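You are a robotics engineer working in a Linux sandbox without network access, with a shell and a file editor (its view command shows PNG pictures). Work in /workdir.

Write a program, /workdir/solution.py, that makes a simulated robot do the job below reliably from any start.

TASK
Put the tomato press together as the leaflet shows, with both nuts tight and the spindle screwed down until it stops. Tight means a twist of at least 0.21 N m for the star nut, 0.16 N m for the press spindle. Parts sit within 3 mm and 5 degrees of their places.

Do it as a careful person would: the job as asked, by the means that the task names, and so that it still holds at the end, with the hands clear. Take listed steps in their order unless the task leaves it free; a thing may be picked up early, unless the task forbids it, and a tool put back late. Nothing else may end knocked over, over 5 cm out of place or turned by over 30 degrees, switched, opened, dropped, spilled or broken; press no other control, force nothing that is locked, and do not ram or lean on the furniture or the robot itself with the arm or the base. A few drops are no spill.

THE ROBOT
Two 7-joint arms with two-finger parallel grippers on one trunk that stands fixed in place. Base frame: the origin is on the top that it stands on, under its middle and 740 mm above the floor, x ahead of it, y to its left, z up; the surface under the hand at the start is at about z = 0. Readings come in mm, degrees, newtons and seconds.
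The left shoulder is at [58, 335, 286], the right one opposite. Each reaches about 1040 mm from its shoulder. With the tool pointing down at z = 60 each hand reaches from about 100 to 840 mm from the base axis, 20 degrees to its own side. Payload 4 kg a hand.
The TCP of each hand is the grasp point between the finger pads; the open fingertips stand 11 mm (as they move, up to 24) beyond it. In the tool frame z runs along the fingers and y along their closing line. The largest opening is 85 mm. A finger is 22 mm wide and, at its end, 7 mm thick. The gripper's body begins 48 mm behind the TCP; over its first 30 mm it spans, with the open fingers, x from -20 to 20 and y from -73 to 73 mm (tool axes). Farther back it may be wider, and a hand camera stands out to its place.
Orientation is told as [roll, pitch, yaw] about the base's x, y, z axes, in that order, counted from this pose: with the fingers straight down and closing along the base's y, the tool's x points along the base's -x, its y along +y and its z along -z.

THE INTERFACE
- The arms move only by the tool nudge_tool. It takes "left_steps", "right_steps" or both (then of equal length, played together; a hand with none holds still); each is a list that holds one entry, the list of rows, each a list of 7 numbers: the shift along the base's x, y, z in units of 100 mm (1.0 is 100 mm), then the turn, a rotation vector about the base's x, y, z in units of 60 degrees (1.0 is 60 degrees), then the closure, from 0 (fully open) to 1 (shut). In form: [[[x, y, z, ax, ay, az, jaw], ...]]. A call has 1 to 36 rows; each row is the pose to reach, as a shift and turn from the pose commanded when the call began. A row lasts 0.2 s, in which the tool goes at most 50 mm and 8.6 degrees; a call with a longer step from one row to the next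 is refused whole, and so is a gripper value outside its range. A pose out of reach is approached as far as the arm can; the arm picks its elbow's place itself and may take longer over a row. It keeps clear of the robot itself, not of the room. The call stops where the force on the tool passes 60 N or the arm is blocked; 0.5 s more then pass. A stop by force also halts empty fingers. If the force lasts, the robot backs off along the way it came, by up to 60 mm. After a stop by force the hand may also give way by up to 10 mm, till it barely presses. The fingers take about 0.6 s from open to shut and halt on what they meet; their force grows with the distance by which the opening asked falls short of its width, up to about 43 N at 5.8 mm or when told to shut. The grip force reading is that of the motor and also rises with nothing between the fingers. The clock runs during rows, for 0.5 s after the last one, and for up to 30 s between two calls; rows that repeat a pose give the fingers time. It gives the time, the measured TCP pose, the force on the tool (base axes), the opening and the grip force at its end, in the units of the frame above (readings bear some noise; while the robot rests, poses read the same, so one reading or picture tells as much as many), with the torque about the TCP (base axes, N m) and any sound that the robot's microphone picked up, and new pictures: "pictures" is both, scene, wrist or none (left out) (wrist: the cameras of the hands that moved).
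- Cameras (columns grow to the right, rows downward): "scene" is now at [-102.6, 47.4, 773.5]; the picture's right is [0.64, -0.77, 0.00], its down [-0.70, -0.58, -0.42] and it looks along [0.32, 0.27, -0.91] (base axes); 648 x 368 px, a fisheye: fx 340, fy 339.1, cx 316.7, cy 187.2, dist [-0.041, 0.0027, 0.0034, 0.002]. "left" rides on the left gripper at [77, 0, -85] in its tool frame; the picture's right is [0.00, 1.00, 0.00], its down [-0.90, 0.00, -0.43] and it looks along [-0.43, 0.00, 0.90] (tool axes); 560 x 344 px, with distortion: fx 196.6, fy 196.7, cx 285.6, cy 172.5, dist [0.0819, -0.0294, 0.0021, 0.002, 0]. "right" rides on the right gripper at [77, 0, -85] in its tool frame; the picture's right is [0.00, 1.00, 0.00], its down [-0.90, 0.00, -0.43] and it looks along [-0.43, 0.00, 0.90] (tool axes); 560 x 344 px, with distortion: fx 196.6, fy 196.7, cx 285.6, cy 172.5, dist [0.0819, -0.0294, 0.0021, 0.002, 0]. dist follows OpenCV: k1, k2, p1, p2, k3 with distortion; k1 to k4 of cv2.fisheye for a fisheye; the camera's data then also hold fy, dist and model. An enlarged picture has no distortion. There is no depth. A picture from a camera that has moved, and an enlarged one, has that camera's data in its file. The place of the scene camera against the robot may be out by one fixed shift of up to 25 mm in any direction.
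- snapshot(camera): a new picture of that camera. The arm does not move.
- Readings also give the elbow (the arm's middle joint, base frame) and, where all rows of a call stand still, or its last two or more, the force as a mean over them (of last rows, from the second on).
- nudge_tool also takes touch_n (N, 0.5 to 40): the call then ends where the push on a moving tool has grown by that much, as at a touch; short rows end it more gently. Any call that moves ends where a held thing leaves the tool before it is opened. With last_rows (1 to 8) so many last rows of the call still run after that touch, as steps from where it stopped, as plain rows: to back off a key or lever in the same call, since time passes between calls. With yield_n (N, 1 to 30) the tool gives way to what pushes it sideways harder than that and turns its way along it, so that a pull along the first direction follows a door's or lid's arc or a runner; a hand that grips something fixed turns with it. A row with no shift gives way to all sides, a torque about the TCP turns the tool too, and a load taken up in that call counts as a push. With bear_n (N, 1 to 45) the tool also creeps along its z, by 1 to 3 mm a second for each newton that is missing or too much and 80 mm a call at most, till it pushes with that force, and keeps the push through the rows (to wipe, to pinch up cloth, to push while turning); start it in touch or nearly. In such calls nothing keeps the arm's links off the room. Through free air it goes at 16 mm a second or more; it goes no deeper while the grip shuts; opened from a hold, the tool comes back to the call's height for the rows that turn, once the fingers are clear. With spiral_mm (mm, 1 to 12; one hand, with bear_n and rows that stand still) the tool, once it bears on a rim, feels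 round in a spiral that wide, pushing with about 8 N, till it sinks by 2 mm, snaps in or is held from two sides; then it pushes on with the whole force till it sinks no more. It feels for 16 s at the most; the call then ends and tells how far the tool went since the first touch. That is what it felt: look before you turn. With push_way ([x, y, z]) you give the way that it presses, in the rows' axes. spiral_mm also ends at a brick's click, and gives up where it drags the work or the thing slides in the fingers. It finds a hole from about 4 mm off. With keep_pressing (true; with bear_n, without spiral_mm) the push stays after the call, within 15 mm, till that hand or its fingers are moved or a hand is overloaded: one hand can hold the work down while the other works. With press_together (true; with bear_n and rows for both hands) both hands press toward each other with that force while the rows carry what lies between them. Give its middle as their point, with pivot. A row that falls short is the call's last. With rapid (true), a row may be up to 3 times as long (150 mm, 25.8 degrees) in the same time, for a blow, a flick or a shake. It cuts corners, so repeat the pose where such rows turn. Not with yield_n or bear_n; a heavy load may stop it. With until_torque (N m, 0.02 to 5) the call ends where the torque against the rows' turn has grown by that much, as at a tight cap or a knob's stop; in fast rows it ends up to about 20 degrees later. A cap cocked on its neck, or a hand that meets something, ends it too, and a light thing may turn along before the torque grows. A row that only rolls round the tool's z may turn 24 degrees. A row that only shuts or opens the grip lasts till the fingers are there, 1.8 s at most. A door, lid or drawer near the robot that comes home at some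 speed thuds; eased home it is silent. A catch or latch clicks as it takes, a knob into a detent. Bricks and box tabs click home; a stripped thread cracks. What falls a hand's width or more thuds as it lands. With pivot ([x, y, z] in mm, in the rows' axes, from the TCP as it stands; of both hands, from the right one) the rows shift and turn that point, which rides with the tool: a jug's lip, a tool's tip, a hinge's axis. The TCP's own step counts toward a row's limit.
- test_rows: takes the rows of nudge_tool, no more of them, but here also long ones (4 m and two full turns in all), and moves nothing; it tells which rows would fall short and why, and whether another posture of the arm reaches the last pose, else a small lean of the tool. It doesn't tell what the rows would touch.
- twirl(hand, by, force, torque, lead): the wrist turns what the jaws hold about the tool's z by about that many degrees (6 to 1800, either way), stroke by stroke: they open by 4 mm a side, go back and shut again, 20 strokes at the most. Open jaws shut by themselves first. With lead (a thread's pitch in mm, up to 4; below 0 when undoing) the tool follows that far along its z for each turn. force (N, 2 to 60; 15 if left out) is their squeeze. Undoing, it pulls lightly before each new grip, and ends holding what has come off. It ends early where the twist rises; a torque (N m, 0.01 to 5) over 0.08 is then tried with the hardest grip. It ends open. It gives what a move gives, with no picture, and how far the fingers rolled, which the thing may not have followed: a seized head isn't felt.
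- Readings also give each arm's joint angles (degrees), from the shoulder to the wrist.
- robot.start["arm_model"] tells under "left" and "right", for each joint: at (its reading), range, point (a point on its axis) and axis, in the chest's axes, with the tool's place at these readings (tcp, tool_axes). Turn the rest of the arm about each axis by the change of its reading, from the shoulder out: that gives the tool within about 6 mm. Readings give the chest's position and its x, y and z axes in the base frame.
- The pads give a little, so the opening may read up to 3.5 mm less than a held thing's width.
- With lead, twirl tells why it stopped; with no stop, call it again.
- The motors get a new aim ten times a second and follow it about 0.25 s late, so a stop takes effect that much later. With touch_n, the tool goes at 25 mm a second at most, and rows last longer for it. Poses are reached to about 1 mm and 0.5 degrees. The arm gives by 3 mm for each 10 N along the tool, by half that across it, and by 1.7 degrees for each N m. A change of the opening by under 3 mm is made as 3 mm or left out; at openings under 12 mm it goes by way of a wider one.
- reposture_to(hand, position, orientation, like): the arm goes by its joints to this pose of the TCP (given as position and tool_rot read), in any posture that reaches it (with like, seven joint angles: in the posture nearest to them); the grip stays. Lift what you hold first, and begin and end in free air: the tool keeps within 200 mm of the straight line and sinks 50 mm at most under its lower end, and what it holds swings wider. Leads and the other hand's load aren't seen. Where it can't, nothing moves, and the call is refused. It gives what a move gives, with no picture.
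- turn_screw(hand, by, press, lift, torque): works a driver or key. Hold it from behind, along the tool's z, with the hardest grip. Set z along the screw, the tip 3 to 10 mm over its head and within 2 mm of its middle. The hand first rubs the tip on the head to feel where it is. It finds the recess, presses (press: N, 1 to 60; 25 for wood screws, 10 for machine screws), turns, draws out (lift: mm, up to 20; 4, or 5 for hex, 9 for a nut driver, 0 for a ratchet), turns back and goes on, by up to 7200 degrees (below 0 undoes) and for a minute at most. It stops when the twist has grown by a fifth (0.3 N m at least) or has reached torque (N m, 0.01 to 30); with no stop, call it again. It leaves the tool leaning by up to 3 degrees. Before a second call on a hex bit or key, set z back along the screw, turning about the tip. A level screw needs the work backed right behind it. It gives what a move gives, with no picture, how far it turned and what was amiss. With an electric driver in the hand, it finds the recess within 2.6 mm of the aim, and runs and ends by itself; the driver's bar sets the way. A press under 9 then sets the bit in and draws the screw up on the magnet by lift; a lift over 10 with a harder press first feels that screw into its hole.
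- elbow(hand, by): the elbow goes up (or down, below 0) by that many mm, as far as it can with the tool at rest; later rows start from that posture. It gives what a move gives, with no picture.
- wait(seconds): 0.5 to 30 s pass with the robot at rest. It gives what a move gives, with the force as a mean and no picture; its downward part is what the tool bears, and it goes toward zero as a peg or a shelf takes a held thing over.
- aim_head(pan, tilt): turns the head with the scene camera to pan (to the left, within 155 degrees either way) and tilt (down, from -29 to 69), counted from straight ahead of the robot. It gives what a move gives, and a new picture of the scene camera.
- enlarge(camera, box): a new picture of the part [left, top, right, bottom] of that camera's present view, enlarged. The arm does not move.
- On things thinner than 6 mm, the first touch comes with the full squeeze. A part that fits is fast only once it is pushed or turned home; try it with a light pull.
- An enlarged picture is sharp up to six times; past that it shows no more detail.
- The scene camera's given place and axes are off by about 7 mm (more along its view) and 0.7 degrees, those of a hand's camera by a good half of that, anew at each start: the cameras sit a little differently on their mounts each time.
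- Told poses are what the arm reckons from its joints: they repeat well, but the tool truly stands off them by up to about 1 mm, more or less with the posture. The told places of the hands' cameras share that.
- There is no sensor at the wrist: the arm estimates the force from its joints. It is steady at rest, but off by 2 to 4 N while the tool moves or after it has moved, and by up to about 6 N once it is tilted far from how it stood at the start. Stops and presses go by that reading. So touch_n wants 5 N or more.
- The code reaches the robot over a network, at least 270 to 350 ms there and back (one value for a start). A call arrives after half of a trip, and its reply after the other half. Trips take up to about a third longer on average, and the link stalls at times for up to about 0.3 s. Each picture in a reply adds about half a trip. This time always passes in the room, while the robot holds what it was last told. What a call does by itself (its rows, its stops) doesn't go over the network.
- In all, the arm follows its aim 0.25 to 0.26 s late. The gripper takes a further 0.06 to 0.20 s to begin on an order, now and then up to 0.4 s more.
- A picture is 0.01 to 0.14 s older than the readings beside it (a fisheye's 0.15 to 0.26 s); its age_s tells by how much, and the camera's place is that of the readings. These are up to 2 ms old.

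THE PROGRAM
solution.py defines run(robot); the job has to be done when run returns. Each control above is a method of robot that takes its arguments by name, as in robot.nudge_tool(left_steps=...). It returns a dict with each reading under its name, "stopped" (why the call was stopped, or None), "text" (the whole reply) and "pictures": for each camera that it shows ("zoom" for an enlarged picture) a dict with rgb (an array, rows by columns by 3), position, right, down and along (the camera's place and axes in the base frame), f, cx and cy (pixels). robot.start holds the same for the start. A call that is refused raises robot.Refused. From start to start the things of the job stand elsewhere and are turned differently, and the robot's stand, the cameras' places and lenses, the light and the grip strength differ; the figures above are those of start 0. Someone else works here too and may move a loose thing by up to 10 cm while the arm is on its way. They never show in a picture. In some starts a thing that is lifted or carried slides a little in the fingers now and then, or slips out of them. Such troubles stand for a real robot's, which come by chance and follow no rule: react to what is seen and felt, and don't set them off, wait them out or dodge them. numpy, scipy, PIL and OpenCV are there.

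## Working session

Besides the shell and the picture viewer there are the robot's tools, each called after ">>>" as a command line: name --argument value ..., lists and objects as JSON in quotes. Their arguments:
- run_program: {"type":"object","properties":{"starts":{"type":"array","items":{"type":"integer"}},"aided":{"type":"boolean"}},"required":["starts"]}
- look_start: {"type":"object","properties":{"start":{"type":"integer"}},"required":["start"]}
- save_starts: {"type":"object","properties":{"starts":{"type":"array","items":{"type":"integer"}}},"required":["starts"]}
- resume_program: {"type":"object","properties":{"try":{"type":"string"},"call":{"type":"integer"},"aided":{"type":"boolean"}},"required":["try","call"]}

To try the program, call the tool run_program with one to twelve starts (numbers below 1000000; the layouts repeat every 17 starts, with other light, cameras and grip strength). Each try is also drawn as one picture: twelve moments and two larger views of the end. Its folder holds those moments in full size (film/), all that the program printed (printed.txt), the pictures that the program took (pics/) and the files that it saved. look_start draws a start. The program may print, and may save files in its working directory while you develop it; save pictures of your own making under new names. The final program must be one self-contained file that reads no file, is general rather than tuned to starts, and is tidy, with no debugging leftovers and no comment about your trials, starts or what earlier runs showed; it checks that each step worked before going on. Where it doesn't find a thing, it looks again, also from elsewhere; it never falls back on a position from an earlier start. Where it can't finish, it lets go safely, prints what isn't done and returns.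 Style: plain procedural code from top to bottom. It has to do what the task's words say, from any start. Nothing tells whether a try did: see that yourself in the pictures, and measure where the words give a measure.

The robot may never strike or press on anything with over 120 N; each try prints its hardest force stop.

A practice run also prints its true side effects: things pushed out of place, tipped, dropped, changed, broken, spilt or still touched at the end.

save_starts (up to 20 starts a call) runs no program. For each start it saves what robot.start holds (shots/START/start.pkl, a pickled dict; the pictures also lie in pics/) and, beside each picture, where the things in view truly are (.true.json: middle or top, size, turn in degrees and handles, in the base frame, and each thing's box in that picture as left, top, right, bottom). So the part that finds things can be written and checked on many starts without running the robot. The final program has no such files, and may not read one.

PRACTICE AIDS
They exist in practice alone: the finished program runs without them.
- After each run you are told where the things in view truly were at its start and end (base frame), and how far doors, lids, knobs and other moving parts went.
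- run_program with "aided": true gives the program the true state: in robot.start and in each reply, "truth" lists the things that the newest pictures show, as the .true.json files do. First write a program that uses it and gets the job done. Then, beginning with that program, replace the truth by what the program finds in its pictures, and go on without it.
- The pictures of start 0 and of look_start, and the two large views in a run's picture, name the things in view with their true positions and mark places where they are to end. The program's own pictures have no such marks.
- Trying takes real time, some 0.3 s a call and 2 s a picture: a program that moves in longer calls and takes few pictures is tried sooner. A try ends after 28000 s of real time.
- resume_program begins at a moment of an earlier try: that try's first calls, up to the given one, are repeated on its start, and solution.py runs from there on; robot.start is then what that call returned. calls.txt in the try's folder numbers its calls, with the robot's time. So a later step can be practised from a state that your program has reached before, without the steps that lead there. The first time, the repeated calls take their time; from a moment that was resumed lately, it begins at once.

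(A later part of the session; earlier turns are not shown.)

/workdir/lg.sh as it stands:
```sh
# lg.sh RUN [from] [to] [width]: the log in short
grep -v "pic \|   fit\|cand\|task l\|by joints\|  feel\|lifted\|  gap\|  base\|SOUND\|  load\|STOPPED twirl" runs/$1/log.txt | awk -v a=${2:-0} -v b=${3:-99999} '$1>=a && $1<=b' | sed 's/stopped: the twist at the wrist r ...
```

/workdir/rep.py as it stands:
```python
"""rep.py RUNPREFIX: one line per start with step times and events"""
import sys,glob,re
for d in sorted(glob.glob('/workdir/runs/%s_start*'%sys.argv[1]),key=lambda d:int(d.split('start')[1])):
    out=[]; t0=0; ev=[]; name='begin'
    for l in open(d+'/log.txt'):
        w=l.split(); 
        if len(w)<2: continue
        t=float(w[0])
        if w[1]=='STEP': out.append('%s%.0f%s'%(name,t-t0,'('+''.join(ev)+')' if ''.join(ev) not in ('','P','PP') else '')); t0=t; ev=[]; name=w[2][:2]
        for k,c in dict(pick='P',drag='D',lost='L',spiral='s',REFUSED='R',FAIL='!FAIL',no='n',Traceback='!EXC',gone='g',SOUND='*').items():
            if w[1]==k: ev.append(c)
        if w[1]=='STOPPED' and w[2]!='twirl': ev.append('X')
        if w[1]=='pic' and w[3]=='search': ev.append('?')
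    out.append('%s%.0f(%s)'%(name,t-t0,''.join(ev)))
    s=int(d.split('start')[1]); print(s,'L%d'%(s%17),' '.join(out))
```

>>> run_program --starts '[68,70,76,78,82,84]'

```text
start 68: the program ran to its end; ended at 1905 s after 781 calls; force stops 0; side effects: none; picture: runs/020_start68/film.png
truly, at the start (base frame, mm): press base middle [209.0, 643.0, 56.0], turned -95.0 degrees; basket stave middle [393.0, 845.0, 5.0], turned 146.0 degrees; basket stave middle [291.0, 1078.0, 5.0], turned 65.0 degrees; basket stave middle [384.0, 699.0, 50.0], turned 117.0 degrees; basket stave middle [35.0, 890.0, 5.0], turned -133.0 degrees; basket stave middle [10.0, 999.0, 5.0], turned 133.0 degrees; basket stave middle [352.0, 1081.0, 11.0], turned 0.0 degrees; basket stave middle [390.0, 1029.0, 5.0], turned 7.0 degrees; basket stave middle [315.0, 952.0, 10.0], turned -141.0 degrees; basket stave middle [434.0, 787.0, 5.0], turned 21.0 degrees; basket stave middle [357.0, 960.0, 5.0], turned -132.0 degrees; pressing plate middle [67.0, 215.0, 34.0], turned 88.0 degrees; thrust block middle [234.0, 164.0, 23.0], turned 86.0 degrees; basket hoop middle [230.0, 361.0, 8.0], turned -96.0 degrees; press yoke middle [197.0, 1166.0, 32.0], turned 6.0 degrees; star nut middle [368.0, 607.0, 11.0], turned 131.0 degrees
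truly, at the end (base frame, mm): press base middle [209.0, 643.0, 56.0], turned -95.0 degrees; basket stave middle [243.0, 698.0, 68.0], turned -23.0 degrees; basket stave middle [195.0, 586.0, 68.0], turned -23.0 degrees; basket stave middle [233.0, 582.0, 68.0], turned -167.0 degrees; basket stave middle [280.0, 636.0, 68.0], turned -95.0 degrees; basket stave middle [205.0, 701.0, 68.0], turned -167.0 degrees; basket stave middle [158.0, 647.0, 68.0], turned 85.0 degrees; basket stave middle [167.0, 611.0, 68.0], turned 121.0 degrees; basket stave middle [265.0, 601.0, 68.0], turned -131.0 degrees; basket stave middle [271.0, 673.0, 68.0], turned 121.0 degrees; basket stave middle [173.0, 682.0, 68.0], turned -131.0 degrees; pressing plate middle [219.0, 641.0, 52.0], turned -81.0 degrees; thrust block middle [219.0, 641.0, 98.0], turned -174.0 degrees; basket hoop middle [219.0, 643.0, 112.0], turned -114.0 degrees; press yoke middle [219.0, 643.0, 120.0], turned 85.0 degrees; star nut middle [231.0, 776.0, 111.0], turned -132.0 degrees

start 70: the program ran to its end; ended at 1826 s after 759 calls; force stops 0; side effects: none; picture: runs/020_start70/film.png
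truly, at the start (base frame, mm): press base middle [322.0, 300.0, 56.0], turned -135.0 degrees; basket stave middle [614.0, 721.0, 5.0], turned -178.0 degrees; basket stave middle [304.0, 619.0, 5.0], turned -92.0 degrees; basket stave middle [370.0, 559.0, 5.0], turned -69.0 degrees; basket stave middle [340.0, 707.0, 50.0], turned -98.0 degrees; basket stave middle [720.0, 313.0, 5.0], turned -140.0 degrees; basket stave middle [685.0, 605.0, 5.0], turned -168.0 degrees; basket stave middle [501.0, 447.0, 21.0], turned -123.0 degrees; basket stave middle [598.0, 362.0, 5.0], turned 56.0 degrees; basket stave middle [437.0, 770.0, 5.0], turned 86.0 degrees; basket stave middle [774.0, 434.0, 5.0], turned 126.0 degrees; pressing plate middle [-133.0, 194.0, 34.0], turned 53.0 degrees; thrust block middle [48.0, -111.0, 23.0], turned -86.0 degrees; basket hoop middle [100.0, 167.0, 8.0], turned -144.0 degrees; press yoke middle [583.0, 435.0, 32.0], turned -135.0 degrees; star nut middle [480.0, 193.0, 11.0], turned -38.0 degrees
truly, at the end (base frame, mm): press base middle [322.0, 300.0, 56.0], turned -135.0 degrees; basket stave middle [286.0, 336.0, 68.0], turned 45.0 degrees; basket stave middle [339.0, 232.0, 68.0], turned -171.0 degrees; basket stave middle [372.0, 249.0, 68.0], turned -135.0 degrees; basket stave middle [301.0, 238.0, 68.0], turned 153.0 degrees; basket stave middle [320.0, 353.0, 68.0], turned -171.0 degrees; basket stave middle [269.0, 302.0, 68.0], turned -99.0 degrees; basket stave middle [384.0, 320.0, 68.0], turned 117.0 degrees; basket stave middle [389.0, 283.0, 68.0], turned 81.0 degrees; basket stave middle [357.0, 347.0, 68.0], turned -27.0 degrees; basket stave middle [275.0, 265.0, 68.0], turned 117.0 degrees; pressing plate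 middle [329.0, 293.0, 52.0], turned -172.0 degrees; thrust block middle [328.0, 292.0, 98.0], turned -71.0 degrees; basket hoop middle [329.0, 293.0, 112.0], turned -50.0 degrees; press yoke middle [330.0, 293.0, 120.0], turned -135.0 degrees; star nut middle [425.0, 388.0, 111.0], turned -49.0 degrees

start 76: the program ran to its end; ended at 1567 s after 630 calls; force stops 0; side effects: none; picture: runs/020_start76/film.png
truly, at the start (base frame, mm): press base middle [266.0, 490.0, 56.0], turned -90.0 degrees; basket stave middle [156.0, 1006.0, 5.0], turned 124.0 degrees; basket stave middle [310.0, 771.0, 5.0], turned 170.0 degrees; basket stave middle [87.0, 593.0, 5.0], turned 36.0 degrees; basket stave middle [457.0, 649.0, 50.0], turned 104.0 degrees; basket stave middle [405.0, 605.0, 5.0], turned 175.0 degrees; basket stave middle [132.0, 917.0, 5.0], turned 5.0 degrees; basket stave middle [129.0, 736.0, 5.0], turned 169.0 degrees; basket stave middle [317.0, 740.0, 15.0], turned 23.0 degrees; basket stave middle [413.0, 511.0, 50.0], turned 168.0 degrees; basket stave middle [101.0, 465.0, 5.0], turned -135.0 degrees; pressing plate middle [242.0, 10.0, 34.0], turned -155.0 degrees; thrust block middle [523.0, 144.0, 23.0], turned 40.0 degrees; basket hoop middle [214.0, 205.0, 8.0], turned -86.0 degrees; press yoke middle [410.0, 833.0, 32.0], turned 87.0 degrees; star nut middle [384.0, 274.0, 11.0], turned 177.0 degrees
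truly, at the end (base frame, mm): press base middle [266.0, 490.0, 56.0], turned -90.0 degrees; basket stave middle [257.0, 432.0, 68.0], turned -18.0 degrees; basket stave middle [215.0, 490.0, 68.0], turned -90.0 degrees; basket stave middle [326.0, 526.0, 68.0], turned 126.0 degrees; basket stave middle [326.0, 454.0, 68.0], turned 54.0 degrees; basket stave middle [257.0, 548.0, 68.0], turned -162.0 degrees; basket stave middle [227.0, 454.0, 68.0], turned -54.0 degrees; basket stave middle [295.0, 548.0, 68.0], turned -18.0 degrees; basket stave middle [227.0, 526.0, 68.0], turned 54.0 degrees; basket stave middle [295.0, 431.0, 68.0], turned -162.0 degrees; basket stave middle [337.0, 490.0, 68.0], turned -90.0 degrees; pressing plate middle [276.0, 490.0, 52.0], turned -64.0 degrees; thrust block middle [276.0, 490.0, 98.0], turned 100.0 degrees; basket hoop middle [276.0, 490.0, 112.0], turned -44.0 degrees; press yoke middle [276.0, 490.0, 120.0], turned 90.0 degrees; star nut middle [276.0, 355.0, 111.0], turned -52.0 degrees

start 78: the program ran to its end; ended at 1488 s after 600 calls; force stops 0; side effects: none; picture: runs/020_start78/film.png
truly, at the start (base frame, mm): press base middle [193.0, 593.0, 56.0], turned -78.0 degrees; basket stave middle [-1.0, 845.0, 5.0], turned 7.0 degrees; basket stave middle [286.0, 793.0, 50.0], turned 122.0 degrees; basket stave middle [61.0, 711.0, 5.0], turned 37.0 degrees; basket stave middle [63.0, 925.0, 50.0], turned -25.0 degrees; basket stave middle [278.0, 1082.0, 5.0], turned 48.0 degrees; basket stave middle [63.0, 763.0, 50.0], turned 166.0 degrees; basket stave middle [95.0, 1054.0, 5.0], turned 123.0 degrees; basket stave middle [95.0, 989.0, 5.0], turned 150.0 degrees; basket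 stave middle [208.0, 1068.0, 50.0], turned -84.0 degrees; basket stave middle [112.0, 797.0, 50.0], turned -170.0 degrees; pressing plate middle [149.0, 155.0, 34.0], turned 47.0 degrees; thrust block middle [387.0, 99.0, 23.0], turned 117.0 degrees; basket hoop middle [240.0, 330.0, 8.0], turned -90.0 degrees; press yoke middle [401.0, 768.0, 32.0], turned 84.0 degrees; star nut middle [454.0, 270.0, 11.0], turned 159.0 degrees
truly, at the end (base frame, mm): press base middle [193.0, 593.0, 56.0], turned -78.0 degrees; basket stave middle [147.0, 620.0, 68.0], turned 66.0 degrees; basket stave middle [263.0, 607.0, 68.0], turned 102.0 degrees; basket stave middle [173.0, 648.0, 68.0], turned 30.0 degrees; basket stave middle [244.0, 640.0, 68.0], turned -42.0 degrees; basket stave middle [196.0, 535.0, 68.0], turned -6.0 degrees; basket stave middle [233.0, 542.0, 68.0], turned 30.0 degrees; basket stave middle [162.0, 550.0, 68.0], turned 138.0 degrees; basket stave middle [143.0, 582.0, 68.0], turned 102.0 degrees; basket stave middle [209.0, 655.0, 68.0], turned -6.0 degrees; basket stave middle [259.0, 570.0, 68.0], turned -114.0 degrees; pressing plate middle [203.0, 595.0, 52.0], turned 179.0 degrees; thrust block middle [203.0, 594.0, 98.0], turned -144.0 degrees; basket hoop middle [202.0, 595.0, 112.0], turned -48.0 degrees; press yoke middle [203.0, 594.0, 120.0], turned 102.0 degrees; star nut middle [175.0, 727.0, 111.0], turned 39.0 degrees

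start 82: the program ran to its end; ended at 1797 s after 727 calls; force stops 0; side effects: none; picture: runs/020_start82/film.png
truly, at the start (base frame, mm): press base middle [266.0, 590.0, 56.0], turned -90.0 degrees; basket stave middle [236.0, 786.0, 31.0], turned 9.0 degrees; basket stave middle [270.0, 1133.0, 5.0], turned 42.0 degrees; basket stave middle [409.0, 744.0, 5.0], turned -135.0 degrees; basket stave middle [412.0, 664.0, 5.0], turned -103.0 degrees; basket stave middle [399.0, 899.0, 5.0], turned -10.0 degrees; basket stave middle [73.0, 970.0, 5.0], turned 10.0 degrees; basket stave middle [134.0, 1030.0, 5.0], turned -15.0 degrees; basket stave middle [112.0, 653.0, 5.0], turned 110.0 degrees; basket stave middle [106.0, 465.0, 5.0], turned -152.0 degrees; basket stave middle [152.0, 853.0, 5.0], turned -2.0 degrees; pressing plate middle [146.0, 176.0, 34.0], turned 171.0 degrees; thrust block middle [356.0, 158.0, 23.0], turned -59.0 degrees; basket hoop middle [240.0, 330.0, 8.0], turned -90.0 degrees; press yoke middle [326.0, 909.0, 32.0], turned -91.0 degrees; star nut middle [425.0, 444.0, 11.0], turned -40.0 degrees
truly, at the end (base frame, mm): press base middle [266.0, 590.0, 56.0], turned -90.0 degrees; basket stave middle [295.0, 648.0, 68.0], turned -18.0 degrees; basket stave middle [227.0, 554.0, 68.0], turned -54.0 degrees; basket stave middle [326.0, 625.0, 68.0], turned -54.0 degrees; basket stave middle [338.0, 590.0, 68.0], turned -90.0 degrees; basket stave middle [227.0, 625.0, 68.0], turned -126.0 degrees; basket stave middle [257.0, 648.0, 68.0], turned -162.0 degrees; basket stave middle [215.0, 590.0, 68.0], turned 90.0 degrees; basket stave middle [325.0, 554.0, 68.0], turned 53.0 degrees; basket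 stave middle [295.0, 532.0, 68.0], turned -162.0 degrees; basket stave middle [257.0, 532.0, 68.0], turned 162.0 degrees; pressing plate middle [276.0, 590.0, 52.0], turned -83.0 degrees; thrust block middle [275.0, 589.0, 98.0], turned 16.0 degrees; basket hoop middle [276.0, 589.0, 112.0], turned 74.0 degrees; press yoke middle [277.0, 590.0, 120.0], turned -90.0 degrees; star nut middle [276.0, 455.0, 111.0], turned -160.0 degrees

start 84: the program ran to its end; ended at 1677 s after 683 calls; force stops 0; side effects: none; picture: runs/020_start84/film.png
truly, at the start (base frame, mm): press base middle [393.0, 300.0, 56.0], turned -135.0 degrees; basket stave middle [566.0, 438.0, 50.0], turned 113.0 degrees; basket stave middle [653.0, 726.0, 5.0], turned 29.0 degrees; basket stave middle [536.0, 672.0, 5.0], turned -41.0 degrees; basket stave middle [473.0, 579.0, 50.0], turned 59.0 degrees; basket stave middle [518.0, 205.0, 5.0], turned -104.0 degrees; basket stave middle [651.0, 347.0, 10.0], turned -155.0 degrees; basket stave middle [701.0, 404.0, 5.0], turned -103.0 degrees; basket stave middle [317.0, 499.0, 5.0], turned -92.0 degrees; basket stave middle [607.0, 310.0, 5.0], turned -15.0 degrees; basket stave middle [421.0, 515.0, 5.0], turned 36.0 degrees; pressing plate middle [172.0, -151.0, 34.0], turned -175.0 degrees; thrust block middle [28.0, 242.0, 23.0], turned -5.0 degrees; basket hoop middle [188.0, 158.0, 8.0], turned -137.0 degrees; press yoke middle [654.0, 435.0, 32.0], turned -135.0 degrees; star nut middle [345.0, -71.0, 11.0], turned 107.0 degrees
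truly, at the end (base frame, mm): press base middle [393.0, 300.0, 56.0], turned -135.0 degrees; basket stave middle [409.0, 232.0, 68.0], turned -171.0 degrees; basket stave middle [345.0, 265.0, 68.0], turned -63.0 degrees; basket stave middle [390.0, 353.0, 68.0], turned 9.0 degrees; basket stave middle [372.0, 239.0, 68.0], turned -27.0 degrees; basket stave middle [454.0, 320.0, 68.0], turned -63.0 degrees; basket stave middle [357.0, 336.0, 68.0], turned -135.0 degrees; basket stave middle [340.0, 302.0, 68.0], turned -99.0 degrees; basket stave middle [443.0, 249.0, 68.0], turned -135.0 degrees; basket stave middle [428.0, 347.0, 68.0], turned -27.0 degrees; basket stave middle [460.0, 283.0, 68.0], turned 81.0 degrees; pressing plate middle [400.0, 292.0, 52.0], turned -100.0 degrees; thrust block middle [401.0, 292.0, 98.0], turned 70.0 degrees; basket hoop middle [401.0, 294.0, 112.0], turned -138.0 degrees; press yoke middle [400.0, 294.0, 120.0], turned -135.0 degrees; star nut middle [496.0, 388.0, 111.0], turned -38.0 degrees
```

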